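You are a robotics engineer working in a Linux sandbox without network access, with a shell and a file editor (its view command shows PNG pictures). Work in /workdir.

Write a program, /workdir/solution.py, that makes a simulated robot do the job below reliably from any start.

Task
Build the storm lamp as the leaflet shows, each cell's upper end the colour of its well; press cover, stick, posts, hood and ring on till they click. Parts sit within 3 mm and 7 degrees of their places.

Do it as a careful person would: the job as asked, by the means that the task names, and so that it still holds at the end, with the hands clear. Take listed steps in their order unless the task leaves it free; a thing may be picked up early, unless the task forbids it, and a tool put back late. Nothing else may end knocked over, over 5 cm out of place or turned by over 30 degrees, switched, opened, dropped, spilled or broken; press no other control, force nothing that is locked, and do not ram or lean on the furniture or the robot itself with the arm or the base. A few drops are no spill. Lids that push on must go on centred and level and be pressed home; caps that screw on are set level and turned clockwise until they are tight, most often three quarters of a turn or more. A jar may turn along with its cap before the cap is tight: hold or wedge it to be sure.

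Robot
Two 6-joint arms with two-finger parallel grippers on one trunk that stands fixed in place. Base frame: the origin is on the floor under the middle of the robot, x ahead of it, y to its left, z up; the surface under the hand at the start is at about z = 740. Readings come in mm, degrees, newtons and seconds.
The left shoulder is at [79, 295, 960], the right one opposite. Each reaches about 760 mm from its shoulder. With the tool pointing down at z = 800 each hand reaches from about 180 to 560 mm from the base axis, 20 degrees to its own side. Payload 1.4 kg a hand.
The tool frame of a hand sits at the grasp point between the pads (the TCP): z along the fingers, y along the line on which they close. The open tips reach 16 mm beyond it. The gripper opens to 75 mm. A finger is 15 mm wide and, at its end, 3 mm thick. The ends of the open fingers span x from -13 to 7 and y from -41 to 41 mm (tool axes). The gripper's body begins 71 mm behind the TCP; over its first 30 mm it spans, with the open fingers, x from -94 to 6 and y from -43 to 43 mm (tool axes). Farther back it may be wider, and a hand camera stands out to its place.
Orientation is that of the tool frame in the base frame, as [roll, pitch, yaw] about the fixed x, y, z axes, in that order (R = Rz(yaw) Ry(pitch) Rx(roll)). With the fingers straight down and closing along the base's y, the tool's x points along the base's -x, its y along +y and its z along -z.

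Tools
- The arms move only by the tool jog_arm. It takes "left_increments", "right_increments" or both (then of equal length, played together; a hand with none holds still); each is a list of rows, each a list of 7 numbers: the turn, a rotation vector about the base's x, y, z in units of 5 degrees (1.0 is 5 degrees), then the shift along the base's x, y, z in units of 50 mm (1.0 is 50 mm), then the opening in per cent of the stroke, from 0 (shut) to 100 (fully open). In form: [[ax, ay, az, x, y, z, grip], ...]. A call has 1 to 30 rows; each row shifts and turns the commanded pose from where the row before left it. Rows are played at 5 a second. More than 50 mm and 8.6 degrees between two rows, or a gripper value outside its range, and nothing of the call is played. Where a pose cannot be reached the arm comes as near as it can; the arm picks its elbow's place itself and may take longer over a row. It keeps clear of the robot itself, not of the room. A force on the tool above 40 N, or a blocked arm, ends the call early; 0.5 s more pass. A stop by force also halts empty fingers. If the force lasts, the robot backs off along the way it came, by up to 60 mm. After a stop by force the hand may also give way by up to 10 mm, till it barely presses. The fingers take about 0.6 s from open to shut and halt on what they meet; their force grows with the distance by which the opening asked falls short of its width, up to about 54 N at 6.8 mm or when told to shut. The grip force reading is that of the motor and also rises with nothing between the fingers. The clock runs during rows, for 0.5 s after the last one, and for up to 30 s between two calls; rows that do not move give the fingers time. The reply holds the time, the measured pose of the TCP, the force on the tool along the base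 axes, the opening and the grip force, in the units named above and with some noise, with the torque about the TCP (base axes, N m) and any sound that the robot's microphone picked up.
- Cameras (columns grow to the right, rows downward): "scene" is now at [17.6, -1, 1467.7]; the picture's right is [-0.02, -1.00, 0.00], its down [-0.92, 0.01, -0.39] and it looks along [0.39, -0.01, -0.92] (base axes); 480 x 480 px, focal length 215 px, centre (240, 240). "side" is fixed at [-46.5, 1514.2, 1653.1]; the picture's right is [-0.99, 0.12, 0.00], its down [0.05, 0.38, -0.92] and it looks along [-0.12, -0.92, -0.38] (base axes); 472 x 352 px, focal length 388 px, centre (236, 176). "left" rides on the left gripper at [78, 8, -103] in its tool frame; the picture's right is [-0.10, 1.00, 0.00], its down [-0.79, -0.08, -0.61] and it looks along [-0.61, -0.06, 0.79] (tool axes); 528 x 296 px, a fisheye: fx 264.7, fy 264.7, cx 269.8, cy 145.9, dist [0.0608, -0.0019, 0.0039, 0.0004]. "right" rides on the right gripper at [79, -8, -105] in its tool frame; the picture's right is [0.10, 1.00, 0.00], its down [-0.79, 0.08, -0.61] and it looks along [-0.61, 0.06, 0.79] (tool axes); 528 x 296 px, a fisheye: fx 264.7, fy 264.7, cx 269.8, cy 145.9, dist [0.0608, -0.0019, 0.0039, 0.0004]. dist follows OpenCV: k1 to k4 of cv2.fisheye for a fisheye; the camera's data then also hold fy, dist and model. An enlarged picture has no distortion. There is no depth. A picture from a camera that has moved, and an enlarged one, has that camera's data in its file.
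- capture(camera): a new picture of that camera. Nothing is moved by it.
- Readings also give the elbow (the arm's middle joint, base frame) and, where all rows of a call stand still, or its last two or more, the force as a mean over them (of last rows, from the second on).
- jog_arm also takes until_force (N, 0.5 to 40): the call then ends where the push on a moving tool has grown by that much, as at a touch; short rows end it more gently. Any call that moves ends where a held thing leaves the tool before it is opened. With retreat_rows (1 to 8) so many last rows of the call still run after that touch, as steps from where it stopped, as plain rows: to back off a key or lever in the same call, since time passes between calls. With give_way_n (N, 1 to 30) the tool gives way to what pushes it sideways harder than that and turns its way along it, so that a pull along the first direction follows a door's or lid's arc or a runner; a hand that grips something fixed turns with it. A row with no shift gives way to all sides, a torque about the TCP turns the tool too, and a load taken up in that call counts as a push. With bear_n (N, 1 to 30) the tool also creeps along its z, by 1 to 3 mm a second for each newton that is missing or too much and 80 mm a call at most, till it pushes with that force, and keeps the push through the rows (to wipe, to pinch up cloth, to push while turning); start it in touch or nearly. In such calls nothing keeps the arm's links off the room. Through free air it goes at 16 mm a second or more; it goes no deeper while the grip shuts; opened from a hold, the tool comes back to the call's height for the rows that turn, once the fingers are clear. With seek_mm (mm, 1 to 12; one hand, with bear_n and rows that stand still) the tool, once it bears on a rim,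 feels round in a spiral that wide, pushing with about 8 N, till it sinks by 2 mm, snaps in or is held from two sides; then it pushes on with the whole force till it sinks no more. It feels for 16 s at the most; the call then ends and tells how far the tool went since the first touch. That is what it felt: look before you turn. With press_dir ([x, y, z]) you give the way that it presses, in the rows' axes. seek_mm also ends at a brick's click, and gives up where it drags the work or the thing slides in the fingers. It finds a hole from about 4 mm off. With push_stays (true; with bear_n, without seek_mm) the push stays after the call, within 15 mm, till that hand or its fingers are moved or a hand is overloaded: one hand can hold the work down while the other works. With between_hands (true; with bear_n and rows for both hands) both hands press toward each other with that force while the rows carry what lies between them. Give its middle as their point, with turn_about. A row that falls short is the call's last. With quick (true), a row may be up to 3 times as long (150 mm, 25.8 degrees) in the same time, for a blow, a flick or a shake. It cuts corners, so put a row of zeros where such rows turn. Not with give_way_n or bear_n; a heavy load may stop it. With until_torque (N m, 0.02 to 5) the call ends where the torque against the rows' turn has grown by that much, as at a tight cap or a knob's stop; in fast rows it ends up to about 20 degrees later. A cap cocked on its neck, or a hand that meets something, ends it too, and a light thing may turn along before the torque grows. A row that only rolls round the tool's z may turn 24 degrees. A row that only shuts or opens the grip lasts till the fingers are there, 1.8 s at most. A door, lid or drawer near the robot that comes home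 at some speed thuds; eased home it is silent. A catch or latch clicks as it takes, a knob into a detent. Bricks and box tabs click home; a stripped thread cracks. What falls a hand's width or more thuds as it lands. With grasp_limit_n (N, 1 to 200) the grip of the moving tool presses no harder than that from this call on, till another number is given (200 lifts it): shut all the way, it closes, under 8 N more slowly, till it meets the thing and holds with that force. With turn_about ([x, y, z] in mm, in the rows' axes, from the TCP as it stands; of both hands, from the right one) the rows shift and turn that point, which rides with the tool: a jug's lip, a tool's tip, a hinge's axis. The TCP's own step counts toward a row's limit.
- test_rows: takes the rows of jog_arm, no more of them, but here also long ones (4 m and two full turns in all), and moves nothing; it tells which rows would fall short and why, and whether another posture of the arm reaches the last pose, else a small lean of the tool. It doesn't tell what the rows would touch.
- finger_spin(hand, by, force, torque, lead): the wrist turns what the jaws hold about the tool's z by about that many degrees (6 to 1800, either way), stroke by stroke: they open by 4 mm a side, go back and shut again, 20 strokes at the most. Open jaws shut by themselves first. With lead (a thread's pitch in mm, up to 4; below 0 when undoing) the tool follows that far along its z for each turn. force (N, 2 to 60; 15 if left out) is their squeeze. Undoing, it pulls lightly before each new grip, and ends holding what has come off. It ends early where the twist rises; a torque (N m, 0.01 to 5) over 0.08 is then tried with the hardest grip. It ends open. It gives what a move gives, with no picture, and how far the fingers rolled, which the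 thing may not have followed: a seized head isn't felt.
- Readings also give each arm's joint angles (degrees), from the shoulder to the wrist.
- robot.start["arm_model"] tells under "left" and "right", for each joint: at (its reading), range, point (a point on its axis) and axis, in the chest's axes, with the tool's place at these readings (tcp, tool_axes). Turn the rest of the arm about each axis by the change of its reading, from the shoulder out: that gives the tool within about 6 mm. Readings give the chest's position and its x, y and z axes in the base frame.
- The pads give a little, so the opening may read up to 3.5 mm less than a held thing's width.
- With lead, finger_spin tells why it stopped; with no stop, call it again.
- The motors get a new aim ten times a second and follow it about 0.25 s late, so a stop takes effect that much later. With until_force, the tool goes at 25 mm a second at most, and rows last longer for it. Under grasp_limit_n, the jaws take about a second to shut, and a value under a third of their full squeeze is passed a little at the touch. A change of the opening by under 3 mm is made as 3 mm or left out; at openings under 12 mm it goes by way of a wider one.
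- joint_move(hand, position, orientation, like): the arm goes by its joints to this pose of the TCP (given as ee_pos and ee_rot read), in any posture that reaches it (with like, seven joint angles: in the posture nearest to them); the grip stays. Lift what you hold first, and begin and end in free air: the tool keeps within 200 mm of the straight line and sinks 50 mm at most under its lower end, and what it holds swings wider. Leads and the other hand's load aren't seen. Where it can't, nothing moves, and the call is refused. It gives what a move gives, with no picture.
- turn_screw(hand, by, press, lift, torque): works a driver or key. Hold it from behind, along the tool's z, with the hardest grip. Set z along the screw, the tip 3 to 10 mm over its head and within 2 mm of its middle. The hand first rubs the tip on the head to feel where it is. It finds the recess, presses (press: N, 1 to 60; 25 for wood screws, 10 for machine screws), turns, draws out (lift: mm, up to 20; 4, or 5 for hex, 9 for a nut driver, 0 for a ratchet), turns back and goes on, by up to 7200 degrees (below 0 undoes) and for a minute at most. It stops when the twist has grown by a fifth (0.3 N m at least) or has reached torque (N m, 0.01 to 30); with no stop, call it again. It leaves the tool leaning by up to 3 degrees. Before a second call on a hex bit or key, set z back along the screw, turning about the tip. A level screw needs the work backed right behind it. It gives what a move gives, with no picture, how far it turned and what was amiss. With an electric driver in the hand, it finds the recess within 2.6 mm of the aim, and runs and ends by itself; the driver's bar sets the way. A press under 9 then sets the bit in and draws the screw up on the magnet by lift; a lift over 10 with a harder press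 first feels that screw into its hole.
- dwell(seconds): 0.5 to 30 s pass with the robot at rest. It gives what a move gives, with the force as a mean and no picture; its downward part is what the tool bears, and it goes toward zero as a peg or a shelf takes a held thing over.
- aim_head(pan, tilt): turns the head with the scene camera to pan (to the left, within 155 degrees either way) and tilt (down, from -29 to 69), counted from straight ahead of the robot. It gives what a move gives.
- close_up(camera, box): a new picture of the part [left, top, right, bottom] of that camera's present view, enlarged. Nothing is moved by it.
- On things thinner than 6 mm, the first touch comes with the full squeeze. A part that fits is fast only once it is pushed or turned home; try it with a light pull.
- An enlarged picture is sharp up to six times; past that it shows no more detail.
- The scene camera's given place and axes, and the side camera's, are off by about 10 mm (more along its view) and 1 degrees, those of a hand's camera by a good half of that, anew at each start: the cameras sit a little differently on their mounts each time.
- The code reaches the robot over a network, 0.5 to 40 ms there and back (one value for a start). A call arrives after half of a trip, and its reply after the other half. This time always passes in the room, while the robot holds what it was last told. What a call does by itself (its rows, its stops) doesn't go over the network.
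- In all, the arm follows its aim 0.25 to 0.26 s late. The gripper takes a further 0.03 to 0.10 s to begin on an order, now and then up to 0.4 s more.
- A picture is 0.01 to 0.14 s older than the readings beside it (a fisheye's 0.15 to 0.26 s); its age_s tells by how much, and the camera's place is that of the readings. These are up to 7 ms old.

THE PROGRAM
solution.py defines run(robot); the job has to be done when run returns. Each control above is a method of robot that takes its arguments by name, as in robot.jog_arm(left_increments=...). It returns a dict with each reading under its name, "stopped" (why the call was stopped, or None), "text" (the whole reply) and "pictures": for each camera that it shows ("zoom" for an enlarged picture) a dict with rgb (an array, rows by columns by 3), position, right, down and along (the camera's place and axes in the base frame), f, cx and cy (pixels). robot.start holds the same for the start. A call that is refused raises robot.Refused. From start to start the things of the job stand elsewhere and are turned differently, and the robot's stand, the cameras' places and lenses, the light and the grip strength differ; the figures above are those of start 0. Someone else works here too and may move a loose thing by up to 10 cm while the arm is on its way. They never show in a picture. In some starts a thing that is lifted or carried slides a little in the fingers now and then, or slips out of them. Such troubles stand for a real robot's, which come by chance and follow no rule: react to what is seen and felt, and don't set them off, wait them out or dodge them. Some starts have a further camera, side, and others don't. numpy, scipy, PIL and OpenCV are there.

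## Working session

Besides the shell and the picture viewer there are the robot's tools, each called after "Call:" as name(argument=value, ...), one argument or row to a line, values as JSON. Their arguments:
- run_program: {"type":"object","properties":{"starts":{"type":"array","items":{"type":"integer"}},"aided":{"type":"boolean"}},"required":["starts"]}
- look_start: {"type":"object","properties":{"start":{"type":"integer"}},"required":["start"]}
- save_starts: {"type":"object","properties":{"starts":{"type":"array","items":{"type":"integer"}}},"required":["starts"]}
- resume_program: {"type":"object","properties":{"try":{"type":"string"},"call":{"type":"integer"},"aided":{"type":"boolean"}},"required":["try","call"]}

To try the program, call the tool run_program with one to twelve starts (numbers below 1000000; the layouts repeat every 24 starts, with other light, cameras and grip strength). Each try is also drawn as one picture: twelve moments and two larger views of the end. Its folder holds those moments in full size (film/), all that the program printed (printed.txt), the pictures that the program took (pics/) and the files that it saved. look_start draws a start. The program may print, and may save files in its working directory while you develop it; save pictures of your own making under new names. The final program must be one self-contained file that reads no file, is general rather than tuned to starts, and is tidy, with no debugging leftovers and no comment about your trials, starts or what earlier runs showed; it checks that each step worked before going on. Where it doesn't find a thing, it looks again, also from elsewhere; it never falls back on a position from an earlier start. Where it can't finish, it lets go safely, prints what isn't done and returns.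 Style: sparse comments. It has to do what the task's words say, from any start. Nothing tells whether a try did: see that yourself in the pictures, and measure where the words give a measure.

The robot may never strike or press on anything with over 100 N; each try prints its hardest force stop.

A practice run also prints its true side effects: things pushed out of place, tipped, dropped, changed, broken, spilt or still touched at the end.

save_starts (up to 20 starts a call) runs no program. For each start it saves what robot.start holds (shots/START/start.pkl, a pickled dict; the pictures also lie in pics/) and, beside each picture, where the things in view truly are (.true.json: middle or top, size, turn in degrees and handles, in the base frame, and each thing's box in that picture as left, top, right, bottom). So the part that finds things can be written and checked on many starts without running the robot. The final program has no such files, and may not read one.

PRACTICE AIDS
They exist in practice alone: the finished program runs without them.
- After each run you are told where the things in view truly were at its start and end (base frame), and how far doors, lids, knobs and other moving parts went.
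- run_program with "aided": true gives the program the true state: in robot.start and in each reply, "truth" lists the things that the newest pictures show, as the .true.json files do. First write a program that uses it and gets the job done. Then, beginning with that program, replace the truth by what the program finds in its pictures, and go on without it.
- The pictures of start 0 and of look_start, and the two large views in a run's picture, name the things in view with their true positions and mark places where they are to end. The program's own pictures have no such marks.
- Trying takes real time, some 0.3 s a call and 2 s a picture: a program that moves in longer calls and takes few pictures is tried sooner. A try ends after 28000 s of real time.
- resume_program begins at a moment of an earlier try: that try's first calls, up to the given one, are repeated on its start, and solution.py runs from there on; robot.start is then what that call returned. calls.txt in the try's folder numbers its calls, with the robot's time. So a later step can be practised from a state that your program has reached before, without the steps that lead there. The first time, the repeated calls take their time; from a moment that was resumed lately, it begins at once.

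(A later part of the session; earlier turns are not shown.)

```bash
cd /workdir; for f in lib.py devlib.py dev1.py mock.py t4.py lay.py geo.py g7.py solution.py mont.py; do echo "#### $f"; cat $f; done; ls runs; ls shots/0 shots/0/pics; ls start0/pics
```

```text
#### lib.py
import glob,pickle,sys,time,os
_src=''.join(open(f).read() for f in sorted(glob.glob('/workdir/src/*.py')))
open('/tmp/_lamp_%d.py'%os.getuid(),'w').write(_src)
exec(compile(_src,'/tmp/_lamp_%d.py'%os.getuid(),'exec'))
from PIL import Image
np.set_printoptions(precision=2,suppress=True,linewidth=160)
def draw(pic,items,z=2,others=(),im=None,spacing=7,colour=None):
    if im is None: im=cv2.resize(pic.rgb,None,fx=z,fy=z,interpolation=cv2.INTER_CUBIC)
    for k,(M,T) in enumerate(items):
        e=Edges(pic,M,T,[o for o in list(items)+list(others) if o[1] is not T],spacing)
        for u in (e.u+.5)*z-.5: cv2.circle(im,tuple(np.round(u*16).astype(int)),int(10+5*z),colour or [(255,0,255),(0,255,255),(255,80,0),(0,0,255)][k%4],-1,cv2.LINE_AA,4)
    return im
def save(ims,name='pics/a.png',cols=3):
    h=max(i.shape[0] for i in ims);w=max(i.shape[1] for i in ims)
    M=np.zeros((h*((len(ims)+cols-1)//cols),w*min(cols,len(ims)),3),np.uint8)
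    for k,i in enumerate(ims): M[k//cols*h:k//cols*h+i.shape[0],k%cols*w:k%cols*w+i.shape[1]]=i
    Image.fromarray(M).save('/workdir/'+name)
def bundle(build,par,free,views,Ls=(3,2.5,2,1.5,1.2,1,1,1),pw=None):
    par=dict(par); Ts=[v[1] for v in views]; N=len(free)+6*len(views)
    for L in Ls:
        Js=[];Os=[];Ws=[]; M=build(par); Ms=[(build({**par,k:par[k]+1e-3}),build({**par,k:par[k]-1e-3})) for k in free]
        for i,v in enumerate(views):
            pic=v[0]; T=Ts[i]; e=Edges(pic,M,T,v[2] if len(v)>2 else (),4); eye=inv(T)[:3,3]
            J=np.zeros((len(e.u),N)); J[:,len(free)+6*i:][:,:6]=e.rates()
            from scipy.spatial import cKDTree
            for j,Mk in enumerate(Ms):
                for sg,M2 in zip((1,-1),Mk):
                    P2=M2.outline(eye,4*e.mm)[0]; d,ix=cKDTree(P2).query(e.P)
                    col=((pic.pixel(apply(T,P2[ix]))-e.u)*e.n).sum(1)*1e3*sg
                    J[d<.01,j]=col[d<.01]
            o,w=e.steps(int(3*L+2),4); Js.append(J);Os.append(o);Ws.append(w)
        J=np.vstack(Js);o=np.vstack(Os);w=np.vstack(Ws);d=np.zeros(N)
        for _ in range(8):
            pull=w*np.exp(-.5*((o-(J@d)[:,None])/L)**2); aim=o[np.arange(len(o)),pull.argmax(1)]; W=pull.max(1)
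            d=np.linalg.solve(J.T@(W[:,None]*J)+np.diag(np.r_[np.full(len(free),3.),np.tile(pw or [.3]*6,len(views))]),J.T@(W*aim))
        for j,k in enumerate(free): par[k]+=d[j]
        Ts=[nudge(T,d[len(free)+6*i:][:6]) for i,T in enumerate(Ts)]
    return par,Ts,W.mean()
NAMES={'lamp base':'base','cell cover':'cover','lamp hood':'hood','light stick':'stick','reflector':'reflector','clear globe':'globe','guard post':'post','carrying ring':'ring','lamp parts board':'board'}
def true_poses(truth):
    out=[]
    for t in (truth['things'] if isinstance(truth,dict) else truth):
        n=NAMES.get(t['name'])
        if t['name']=='lamp cell': n='red cell' if t['tilt']<90 else 'black cell'
        if not n: continue
        T=at(*t['centre'],t['yaw'])
        if n=='ring': T=T@pose(turn([t['tilt'],0,0]))
        T=T@at(y=1 if n=='base' else 0,z=-t['size'][2]/2)
        out.append((n,T,t))
    return out
def load_fit(f):
    d=pickle.load(open(f,'rb')); d['pic']=Picture({**d['data'],'rgb':cv2.imdecode(d['data']['png'],1)}); return d
#### devlib.py
# development harness: logging, overlays, truth, checkpoints
from lib import *
class Link:
    def __init__(s,robot,n=0): s.r=robot; s.start=robot.start; s.n=n; s.truth={}; s.Refused=robot.Refused; s.keep(robot.start)
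    def keep(s,r):
        if r.get('truth'): s.last=true_poses(r['truth'])
    def __getattr__(s,k):
        if k.startswith('_') or k in('r','last'): raise AttributeError(k)
        def f(**kw):
            s.n+=1; r=getattr(s.r,k)(**kw); s.keep(r)
            if k=='test_rows' and 'every row' not in r['text']: print('   ',s.n,'TEST',r['text'][:600],file=LOG)
            return r
        return f
    def __getstate__(s): return {'n':s.n}
LOG=open('log.txt','a',buffering=1)
def fmt(w):
    if isinstance(w,str) and '\n' in w: return ' | '.join(l[:110] for l in w.split('\n') if not l.startswith(('left','right','chest','head','time','stops so')) or 'reach' in l)
    return '%.2f'%w if isinstance(w,float) else str(np.round(w,1)) if isinstance(w,np.ndarray) else str(w)
KEEP=True
class Dev:
    def say(s,*w): print(s.robot.n,*map(fmt,w),file=LOG)
    def note(s,pic,body,shape,T,sight):
        print('   ',s.robot.n,pic.arm.side[0],body.kind,'score %.2f n %d sur %.0f'%(sight.score,sight.count,sight.surprise),gap(T,sight.T).round(1),file=LOG)
        os.makedirs('ov',exist_ok=True)
        pic.im=draw(pic,[(shape,sight.T)],1,s.scenery(pic.arm.camera,body),getattr(pic,'im',None),9,(255,0,255) if sight.score>.2 else (0,0,255))
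        Image.fromarray(pic.im).save('ov/%04d.jpg'%s.robot.n,quality=88)
        if KEEP:
            os.makedirs('fits',exist_ok=True); c=pic.arm.camera
            pic.fits={**getattr(pic,'fits',{}),(body.kind,body.cols.start):(T,sight.T,sight.score)}
            data=dict(png=cv2.imencode('.png',pic.rgb)[1],f=pic.f,dist=pic.dist,cx=pic.centre[0]+.5,cy=pic.centre[1]+.5,right=pic.read[:3,0],down=pic.read[:3,1],along=pic.read[:3,2],position=pic.read[:3,3])
            pickle.dump(dict(data=data,side=pic.arm.side,fits=pic.fits,parts={(p.kind,p.cols.start):p.place(c) for p in s.parts},hands=[(round(a.width),a.place(c)) for a in s.arms],cam=c.place()),open('fits/%04d.pkl'%s.robot.n,'wb'))
    def mark(s,name):
        pickle.dump(s,open('ck_%s_%d.pkl'%(name,s.robot.n),'wb')); s.say('=====',name,'t=%.0f'%time.process_time())
    def versus(s,*parts):
        for p in parts:
            c=[T for n,T,_ in getattr(s.robot,'last',[]) if n==p.kind]
            if c:
                T=min(c,key=lambda T:norm(T[:3,3]-p.place()[:3,3])); s.say('TRUE',p.kind,T[:3,3],yaw_of(T),'est-true',p.place()[:3,3]-T[:3,3])
def resume(robot,file):
    J=pickle.load(open('/workdir/runs/'+file,'rb')); J.robot.__init__(robot,J.robot.n)
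    for p in J.parts: p.shape=SHAPES[p.kind] if p.kind!='base' else p.shape
    return J
#### dev1.py
from devlib import *
from lay import layout
class J(Dev,Hands): pass
def begin(robot,start):
    j=J(Link(robot)); L=layout(start)
    for n,T,t in true_poses(L):
        if n=='board': T=T@at(yaw=90)
        j.parts.append(Body(j.world,n,None,T,[3,3,.2,.1,.1,3]))
    get=j.get=lambda k:[p for p in j.parts if k in p.kind]
    j.base=j.root=get('base')[0]; del j.get
    j.furnish(max(p.T[0,3] for p in j.parts if p.kind=='stick')+62,[p.T[1,3] for p in j.parts if p.kind=='stick'][0]-198)
    for a in j.arms:
        j.park(j.other(a)); j.view(a,[apply(j.base.T,[x*2,y*2,30]) for x,y in WELLS],200); a.grip(40)
        j.look(a,apply(a.place(),[0,0,-10]),65,a); j.look(a,j.base.T[:3,3]+[0,0,20],80,j.base)
    return j
def steps(j,first=0,last=99):
    get=lambda k:[p for p in j.parts if k in p.kind]
    S=[(c,[at(x,y,6)]) for c,(x,y) in zip(get('black')+get('red'),[WELLS[i] for i in(1,3,0,2)])]
    S+=[(get(k)[0],[at(z=SEATS[k][1])]) for k in('cover','stick','reflector','globe')] if 1 else []
    S+=[(p,[at(x,0,SEATS['post'][1])]) for p,x in zip(get('post'),(POST_X,-POST_X))]
    S+=[(get('hood')[0],[at(z=SEATS['hood'][1],yaw=y) for y in(0,180)])]
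    for i,(p,seats) in enumerate(S):
        if first<=i<=last:
            j.mark('s%d'%i); j.fit(p,*seats); j.versus(p,j.root)
    j.mark('s%d'%(last+1))
def which(robot):
    b=[t['centre'] for t in (robot.start['truth']['things'] if isinstance(robot.start['truth'],dict) else robot.start['truth']) if t['name'] in NAMES]
    return min(range(24),key=lambda s:sum(min(norm(np.subtract(c,t['centre'])) for t in layout(s)) for c in b))
#### mock.py
# kinematic stand-in for the robot: planning tests without pictures
from devlib import *
class Mock:
    Refused=RuntimeError
    def __init__(s,start,job=None):
        s.start=pickle.load(open('/workdir/shots/%d/start.pkl'%start,'rb')); s.job=job; s.n=0; s.t=0; s.cmd={}; s.w={'left':75,'right':75}
        s.chain={k:Chain(s.start,k) for k in s.w}; s.want=None
        for k in s.w: s.cmd[k]=pose(Rotation.from_euler('xyz',s.start[k+'_ee_rot'],degrees=True).as_matrix(),s.start[k+'_ee_pos'])
    def dwell(s,**k): return s.jog_arm()
    def capture(s,camera): return s.start
    def test_rows(s,**k): s.n+=1; return {'text':'every row is in reach'}
    def jog_arm(s,**kw):
        s.n+=1; r={'text':'snap','stopped':None}
        for k in s.w:
            rows=kw.get(k+'_increments',[]); s.t+=len(rows)*.2
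            for row in rows:
                T=s.cmd[k]; s.cmd[k]=pose(turn(np.array(row[:3])*5)@T[:3,:3],T[:3,3]+np.array(row[3:6])*50)
                s.w[k]=row[6]*.75 if row[6] else s.want
            c=s.chain[k]; q=c.angles(inv(c.shoulder)@s.cmd[k]); T=s.cmd[k]
            j=np.zeros(7); j[JOINTS]=q*c.signs+SQUARE
            r.update({k+'_ee_pos':T[:3,3],k+'_ee_rot':Rotation.from_matrix(T[:3,:3]).as_euler('xyz',degrees=True),k+'_width':s.w[k],k+'_contact_force':[0,0,0],k+'_joint angles':j})
        return r

class Blind:
    def look(s,arm,point,radius,*bodies): return [.5]*len(bodies)
    def mark(s,name): s.say('=====',name,'t=%.0f'%time.process_time())
    def pick(s,arm,part,G): s.robot.r.want=GRIPS[part.kind][0]; return super().pick(arm,part,G)
    def view(s,arm,*a,**k):
        r=super().view(arm,*a,**k)
        if not r: s.say('NO VIEW',arm.side)
        return r
Arm.lag=lambda s,q,way:0*np.asarray(q)
#### t4.py
from mock import *
import dev1, devlib
class M(Blind,dev1.J):
    def say(s,*w):
        if w[0] in('plan','NO VIEW'): s.out.append('%.1f'%w[2] if w[0]=='plan' else 'NV')
    out=[]
    def fit(s,part,*seats):
        s.out.append('|'+part.kind[:4])
        try: super().fit(part,*seats)
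        except Trouble as e:
            s.out.append('['+str(e)[:22]+']')
            for a in s.arms: a.load=None
            h=s.host(part); part.put(h,seats[0],[.3]*6)
            if part.kind=='cover': s.root=part; part.attach(None); h.attach(part)
dev1.J=M
for s in map(int,sys.argv[1:]):
    M.out=[]; t=time.time(); m=Mock(s); j=dev1.begin(m,s); dev1.steps(j)
    print(s,j.base.place()[:2,3].round(),' '.join(M.out),'%.0fs'%(time.time()-t),flush=True)
#### lay.py
from lib import *
import json
def layout(s):
    T={}
    for f in glob.glob(f'/workdir/shots/{s}/pics/*.true.json'):
        for t in json.load(open(f))['things']: T[t['name'],tuple(t['centre'])]=t
    L=list(T.values())
    if not any('parts board' in t['name'] for t in L):
        a,b=sorted([np.array(t['centre']) for t in L if t['name']=='guard post'],key=lambda c:c[1]); yaw=np.degrees(np.arctan2(*(b-a)[1::-1]))-90
        L.append(dict(name='lamp parts board',centre=[*apply(at(*(a+b)[:2]/2,0,yaw),[-35,0,0])[:2],749],size=[140,260,18],yaw=yaw-90,tilt=0))
    return L
if __name__=='__main__':
    ims=[]; k=.37
    for s in range(24):
        im=np.full((215,395,3),255,np.uint8); f=lambda x,y:(int(197-y*k),int(215-(x-120)*k))
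        for sg in(1,-1): cv2.circle(im,f(60,sg*300),int(450*k),(200,200,255),1)
        for t in layout(s):
            c=t['centre']; n=t['name']
            if n in NAMES and 'board' not in n and 'ring' not in n or n=='lamp cell':
                cv2.circle(im,f(*c[:2]),int(t['size'][0]/2*k),{'lamp base':(255,0,0),'cell cover':(220,160,0),'lamp hood':(160,160,0),'lamp cell':(0,0,255)}.get(n,(90,90,90)),-1 if n=='lamp base' else 2)
            else:
                P=apply(at(*c,t['yaw']),np.array([[1,1,0],[1,-1,0],[-1,-1,0],[-1,1,0]])*np.array(t['size'])[[0,2 if 'ring' in n else 1,1]]/2)
                cv2.polylines(im,[np.array([f(*p[:2]) for p in P])],True,(0,150,0) if 'leaflet' in n else (0,0,0))
        cv2.putText(im,str(s),(5,205),0,.6,(0,0,0)); cv2.line(im,f(300,0),f(400,0),(255,0,255)); im[0]=0; im[:,0]=0; ims.append(im)
    save(ims,cols=4)
#### geo.py
# two-view bundle fit of part geometry from the fits/ of dev runs
from lib import *
from scipy.spatial import cKDTree
def B_base(p):
    body=(0,0,"Y",p.R,0,"Y",p.R,p.h1,"Y",p.r1,p.h1,"Y",p.r1,p.h2,"Y",p.r2,p.H,"Y",0,p.H)
    rims=[(x*p.w,y*p.w,(p.ro,p.H+.05,c,p.ri,p.H+.05,"-",0,p.H+.05)) for (x,y),c in zip(np.sign(WELLS),"RKRK")]
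    return Shape([(0,0,body)]+rims,[("K",box((-7.5,7.5),(-43,-47.5),(12,30))+box((-4,4),(-43,-47.5),(34,)))])
def B_cell(top):
    f="K" if top=="R" else "R"
    return lambda p:Shape([(0,0,(0,0,f,p.R-1,0,f,p.R,1,f,p.R,p.lo,"B",p.R,p.hi,top,p.R,p.H-p.c,top,p.R-p.c,p.H,top,p.dot,p.H,"W",0,p.H))])
def B_cover(p):
    body=(0,0,"Y",p.R,0,"Y",p.R,p.h1,"Y",p.r1,p.F,"Y",p.ro,p.F,"Y",p.ro,p.hr,"Y",p.ri,p.hr,"Y",p.ri-1.2,p.hr-1,"Y",p.ri-1.2,p.F,"Y",p.rs,p.F,"K",p.rs,p.H,"K",p.rh,p.H,"K",5.1,p.H-1.5,"K.",5.1,45)
    so=(p.rp,p.F,"K",p.rp,p.hp,"K",p.rq,p.hp,"K",3.4,p.hp-1.2,"K.",3.4,p.F)
    return Shape([(0,0,body),(p.X,0,so),(-p.X,0,so)],[("K",[(x,y,z) for x,y in((0,-44),(6,-34),(-6,-34)) for z in(39,p.F+.1)])])
def B_stick(p):
    bands=[v for i in range(4) for v in("-",p.R,p.b0+p.db*i,"Y",p.R,p.b0+p.bw+p.db*i)]
    return Shape([(0,0,(0,0,"-",p.rp-1,0,"-",p.rp,1,"-",p.rp,p.hp,"-",p.R,p.hp,*bands,"-",p.R,p.H-p.c,"-",p.R-p.c,p.H,"-",0,p.H))])
def B_refl(p): return Shape([(0,0,(0,0,"-",p.R,0,"-",p.R,p.h1,"-",p.rn,p.h2,"-",p.rn,p.H,"-",p.ri,p.H,"-.",p.ri,0))])
def B_globe(p): return Shape([(0,0,(p.ri,0,"-",p.R,0,"-",p.R,p.H,"W",p.ri,p.H,"-.",p.ri,0))],clear=True)
def B_post(p): return Shape([(0,0,(0,0,"-",p.rp-1,0,"-",p.rp,1,"-",p.rp,p.h1,"-",p.R,p.h1,"-",p.R,p.h2,"-",p.rp,p.h2,"-",p.rp,p.H-1,"-",p.rp-1,p.H,"-",0,p.H))])
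def B_hood(p):
    body=(0,0,"Y",p.R,0,"Y",p.R,p.h1,"Y",p.r1,p.F,"Y",p.rc,p.F,"Y",p.rk,p.hc,"Y",p.rk,p.H,"Y",p.rh,p.H,"Y",5.1,p.H-1.5,"-.",5.1,20)
    eye=(p.ro,p.F+.05,"K",p.ri,p.F+.05,"-",0,p.F+.05)
    return Shape([(0,0,body),(p.X,0,eye),(-p.X,0,eye)])
def B_ring(p): return Shape([(0,0,(0,0,"K",p.rp-1,0,"K",p.rp,1,"K",p.rp,p.h1,"K",p.rc,p.h1,"K",p.rc,p.h2,"K",0,p.h2))],hoop=(p.hh,p.R,p.w))
G={'base':(B_base,dict(R=46,h1=25.3,r1=42.7,h2=31.7,r2=41.3,H=33.4,w=18.5,ro=16,ri=14.2)),
'red cell':(B_cell('R'),dict(R=13,lo=9,hi=39,H=50,c=1,dot=3.6)),'black cell':(B_cell('K'),dict(R=13,lo=11,hi=41,H=50,c=1,dot=6.1)),
'cover':(B_cover,dict(R=46,h1=39,r1=45,F=40,ro=32.6,hr=47,ri=30.8,rs=12,H=60,rh=6.7,rp=6.5,hp=50,rq=4.6,X=39.5)),
'stick':(B_stick,dict(R=8,b0=30,db=9,bw=4.2,rp=5,hp=12,H=70,c=2)),'reflector':(B_refl,dict(R=24.5,h1=2.5,rn=15.3,h2=14.6,H=26,ri=11.8)),
'globe':(B_globe,dict(R=28.5,ri=26,H=89)),'post':(B_post,dict(R=5,rp=3.3,h1=9,h2=90,H=98)),
'hood':(B_hood,dict(R=48,h1=5,r1=47,F=6,rc=31,rk=19,hc=16.2,H=32,rh=6.6,ro=7.45,ri=3.4,X=39.5)),'ring':(B_ring,dict(rp=5,h1=12,rc=10,h2=24,hh=42,R=20,w=3))}
from types import SimpleNamespace as NS
def build(k,**d): return G[k][0](NS(**{n:v+d.get(n,0) for n,v in G[k][1].items()}))
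def pairs(runs,need,most=8):
    out=[]
    for r in runs:
        fs=sorted(glob.glob('runs/%s/fits/*.pkl'%r)); got=[]
        for a,b in zip(fs,fs[1:]):
            if int(b[-8:-4])!=int(a[-8:-4])+1: continue
            A,B=pickle.load(open(a,'rb')),pickle.load(open(b,'rb'))
            keys=[k for k in A['fits'] if k in B['fits'] and k[0] in G and k[0] in need and min(A['fits'][k][2],B['fits'][k][2])>.12]
            if A['side']!=B['side'] and {k[0] for k in keys}>=set(need): got.append((a,b,keys))
        out+=[got[i] for i in sorted(set(np.linspace(0,len(got)-1,most).round().astype(int)))] if got else []
    return [(load_fit(a),load_fit(b),k) for a,b,k in out]
def fit(P,free,Ls=(3,2,1.5,1.2,1,1)):
    S=[]
    for A,B,keys in P:
        k0=max(keys,key=lambda k:SHAPES[k[0]].size); C=B['fits'][k0][1]@inv(A['fits'][k0][1])
        S.append([C,{k:A['fits'][k][1] for k in keys}])
    n=len(free); offs=np.cumsum([n]+[6+6*len(k) for _,_,k in P]); N=offs[-1]
    for L in Ls:
        M={k:build(k) for k in G}; D={(k,p):[build(k,**{p:s*1e-3}) for s in(1,-1)] for k,p in free}; blocks=[]
        for (A,B,keys),(C,Ts),o in zip(P,S,offs):
            for v,V in enumerate((A,B)):
                W=C if v else np.eye(4)
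                for i,k in enumerate(keys):
                    oth=[(M.get(q[0],SHAPES[q[0]]),W@Ts[q] if q in Ts else T) for q,T in V['parts'].items() if q!=k]+[(hand_shape(w,True),T) for w,T in V['hands']]
                    T=W@Ts[k]; e=Edges(V['pic'],M[k[0]],T,oth,5)
                    if len(e.u)<10: continue
                    J=np.zeros((len(e.u),N)); r=e.rates(); J[:,o+6+6*i:o+12+6*i]=r
                    if v: J[:,o:o+6]=r@adjoint(inv(Ts[k]))
                    for j,(kk,p) in enumerate(free):
                        if kk==k[0]:
                            for sg,M2 in zip((1,-1),D[kk,p]):
                                P2=M2.outline(inv(T)[:3,3],5*e.mm)[0]; d,ix=cKDTree(P2).query(e.P)
                                J[d<.01,j]=(((V['pic'].pixel(apply(T,P2[ix]))-e.u)*e.n).sum(1)*1e3*sg)[d<.01]
                    blocks.append((J,*e.steps(int(3*L+2),4)))
        from scipy import sparse
        J=sparse.vstack([sparse.csr_matrix(b[0]) for b in blocks]).tocsr(); of=np.vstack([b[1] for b in blocks]); w=np.vstack([b[2] for b in blocks]); d=np.zeros(N)
        for _ in range(8):
            pull=w*np.exp(-.5*((of-(J@d)[:,None])/L)**2); aim=of[np.arange(len(of)),pull.argmax(1)]; Wt=pull.max(1)
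            H=(J.T@J.multiply(Wt[:,None])).toarray()+np.diag(np.r_[np.full(n,5.),np.full(N-n,.3)]); d=np.linalg.solve(H,J.T@(Wt*aim))
        for j,(k,p) in enumerate(free): G[k][1][p]+=d[j]
        for s,o in zip(S,offs):
            s[0]=nudge(s[0],d[o:o+6])
            for i,k in enumerate(s[1]): s[1][k]=nudge(s[1][k],d[o+6+6*i:o+12+6*i])
    for k in dict(free): print(k,' '.join('%s=%.2f'%x for x in G[k][1].items()))
    print('pairs',len(P),'score %.3f'%Wt.mean()); return S
def allp(k,*fixed): return [(k,p) for p in G[k][1] if p not in fixed]
def rel(S,a,b): return np.array([gap([T for k,T in s[1].items() if k[0]==a][0],[T for k,T in s[1].items() if k[0]==b][0]) for s in S])
#### g7.py
from geo import *
R=['023_start2','023_start4']
fit(pairs(R,['cover','stick'],5),allp('cover','R')+allp('stick'))
fit(pairs(R,['cover','reflector'],6),allp('reflector'))
S=fit(pairs(R,['cover','base'],4),allp('base')); print(rel(S,'base','cover'))
fit(pairs(R+['023_start0'],['base','red cell','black cell'],3),allp('red cell')+allp('black cell'))
#### solution.py
import sys; sys.path.insert(0,'/workdir')
from dev1 import *
def run(robot):
    s=which(robot); steps(begin(robot,s),0,10)
#### mont.py
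import sys
from PIL import Image
# mont.py out cols scale files...
out=sys.argv[1]; cols=int(sys.argv[2]); sc=float(sys.argv[3]); fs=sys.argv[4:]
ims=[Image.open(f).convert('RGB') for f in fs]
ims=[i.resize((int(i.width*sc),int(i.height*sc)),Image.LANCZOS) for i in ims]
w=max(i.width for i in ims); h=max(i.height for i in ims)
rows=(len(ims)+cols-1)//cols
M=Image.new('RGB',(w*cols,h*rows))
for k,i in enumerate(ims): M.paste(i,((k%cols)*w,(k//cols)*h))
M.save(out)
003_start0
004_start0
005_start0
006_start0
007_start0
008_start3
009_start0
010_start0
011_start0
011_start3
012_start0
013_start0
013_start3
013_start7
014_start3
015_start3
016_start0
017_start0
018_start0
019_start0
020_start0
021_start0
022_start0
023_start0
023_start2
023_start4
shots/0:
pics
start.pkl

shots/0/pics:
000_left.json
000_left.png
000_left.true.json
000_right.json
000_right.png
000_right.true.json
000_scene.json
000_scene.png
000_scene.true.json
000_side.json
000_side.png
000_side.true.json
000_left.json
000_left.png
000_right.json
000_right.png
000_scene.json
000_scene.png
000_side.json
000_side.png
```

View /workdir/start0/pics/000_scene.png

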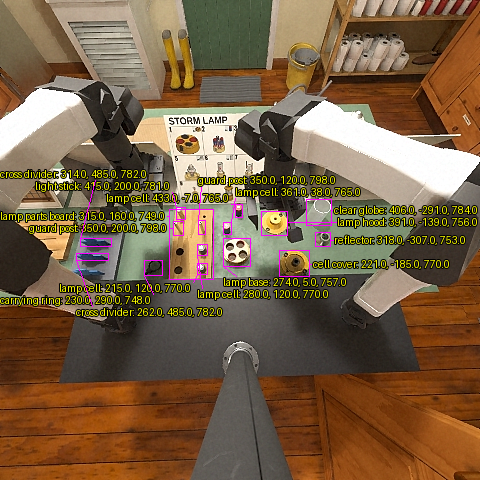

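```bash
cd /workdir; python lay.py; cat shots/0/pics/000_scene.true.json | python -c "
import json,sys
for t in json.load(sys.stdin)['things']: print({k:v for k,v in t.items() if k!='box'})"; tail -30 runs/023_start2/printed.txt | cut -c1-300
```

```text
{'name': 'lamp base', 'centre': [274.0, 5.0, 757.0], 'size': [92.0, 94.0, 34.0], 'yaw': 101.0, 'tilt': 0, 'foot_top_z': [740.0, 774.0]}
{'name': 'lamp cell', 'centre': [433.0, -7.0, 765.0], 'size': [26.0, 26.0, 50.0], 'yaw': -90.0, 'tilt': 0, 'foot_top_z': [740.0, 790.0]}
{'name': 'lamp cell', 'centre': [361.0, 38.0, 765.0], 'size': [26.0, 26.0, 50.0], 'yaw': 112.0, 'tilt': 0, 'foot_top_z': [740.0, 790.0]}
{'name': 'lamp cell', 'centre': [215.0, 120.0, 770.0], 'size': [26.0, 26.0, 50.0], 'yaw': 90.0, 'tilt': 180, 'foot_top_z': [745.0, 795.0]}
{'name': 'lamp cell', 'centre': [280.0, 120.0, 770.0], 'size': [26.0, 26.0, 50.0], 'yaw': 90.0, 'tilt': 180, 'foot_top_z': [745.0, 795.0]}
{'name': 'reflector', 'centre': [318.0, -307.0, 753.0], 'size': [49.0, 49.0, 26.0], 'yaw': 77.0, 'tilt': 0, 'foot_top_z': [740.0, 766.0]}
{'name': 'clear globe', 'centre': [406.0, -291.0, 784.0], 'size': [57.0, 57.0, 89.0], 'yaw': -83.0, 'tilt': 0, 'foot_top_z': [740.0, 829.0]}
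{'name': 'cell cover', 'centre': [221.0, -185.0, 770.0], 'size': [92.0, 92.0, 60.0], 'yaw': -137.0, 'tilt': 0, 'foot_top_z': [740.0, 800.0]}
{'name': 'light stick', 'centre': [415.0, 200.0, 781.0], 'size': [16.0, 16.0, 70.0], 'yaw': -90.0, 'tilt': 0, 'foot_top_z': [746.0, 816.0]}
{'name': 'guard post', 'centre': [350.0, 200.0, 798.0], 'size': [10.0, 10.0, 98.0], 'yaw': -90.0, 'tilt': 0, 'foot_top_z': [749.0, 847.0]}
{'name': 'guard post', 'centre': [350.0, 120.0, 798.0], 'size': [10.0, 10.0, 98.0], 'yaw': -90.0, 'tilt': 0, 'foot_top_z': [749.0, 847.0]}
{'name': 'lamp hood', 'centre': [391.0, -139.0, 756.0], 'size': [95.0, 96.0, 32.0], 'yaw': -43.0, 'tilt': 0, 'foot_top_z': [740.0, 772.0]}
{'name': 'carrying ring', 'centre': [230.0, 290.0, 748.0], 'size': [46.0, 20.0, 65.0], 'yaw': 51.0, 'tilt': 101, 'foot_top_z': [731.0, 766.0]}
{'name': 'lamp parts board', 'centre': [315.0, 160.0, 749.0], 'size': [140.0, 260.0, 18.0], 'yaw': -90.0, 'tilt': 0, 'foot_top_z': [740.0, 758.0]}
{'name': 'cross divider', 'centre': [314.0, 485.0, 782.0], 'size': [81.0, 4.0, 72.0], 'yaw': -90.0, 'tilt': 0, 'foot_top_z': [746.0, 818.0]}
{'name': 'cross divider', 'centre': [262.0, 485.0, 782.0], 'size': [81.0, 4.0, 72.0], 'yaw': -90.0, 'tilt': 0, 'foot_top_z': [746.0, 818.0]}
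Traceback (most recent call last):
  File "solution.py", line 4, in run
    s=which(robot); steps(begin(robot,s),0,10)
                    ~~~~~^^^^^^^^^^^^^^^^^^^^^
  File "/workdir/dev1.py", line 24, in steps
    j.mark('s%d'%i); j.fit(p,*seats); j.versus(p,j.root)
                     ~~~~~^^^^^^^^^^
  File "/tmp/_lamp_1000.py", line 1362, in fit
    self.pick(arm, part, G)
    ~~~~~~~~~^^^^^^^^^^^^^^
  File "/tmp/_lamp_1000.py", line 1244, in pick
    self.travel(arm, hover, arm.posture(part.place() @ G))
    ~~~~~~~~~~~^^^^^^^^^^^^^^^^^^^^^^^^^^^^^^^^^^^^^^^^^^^
  File "/tmp/_lamp_1000.py", line 1033, in travel
    raise Trouble("no clear way for the %s arm" % arm.side)
lib.Trouble: no clear way for the right arm
```

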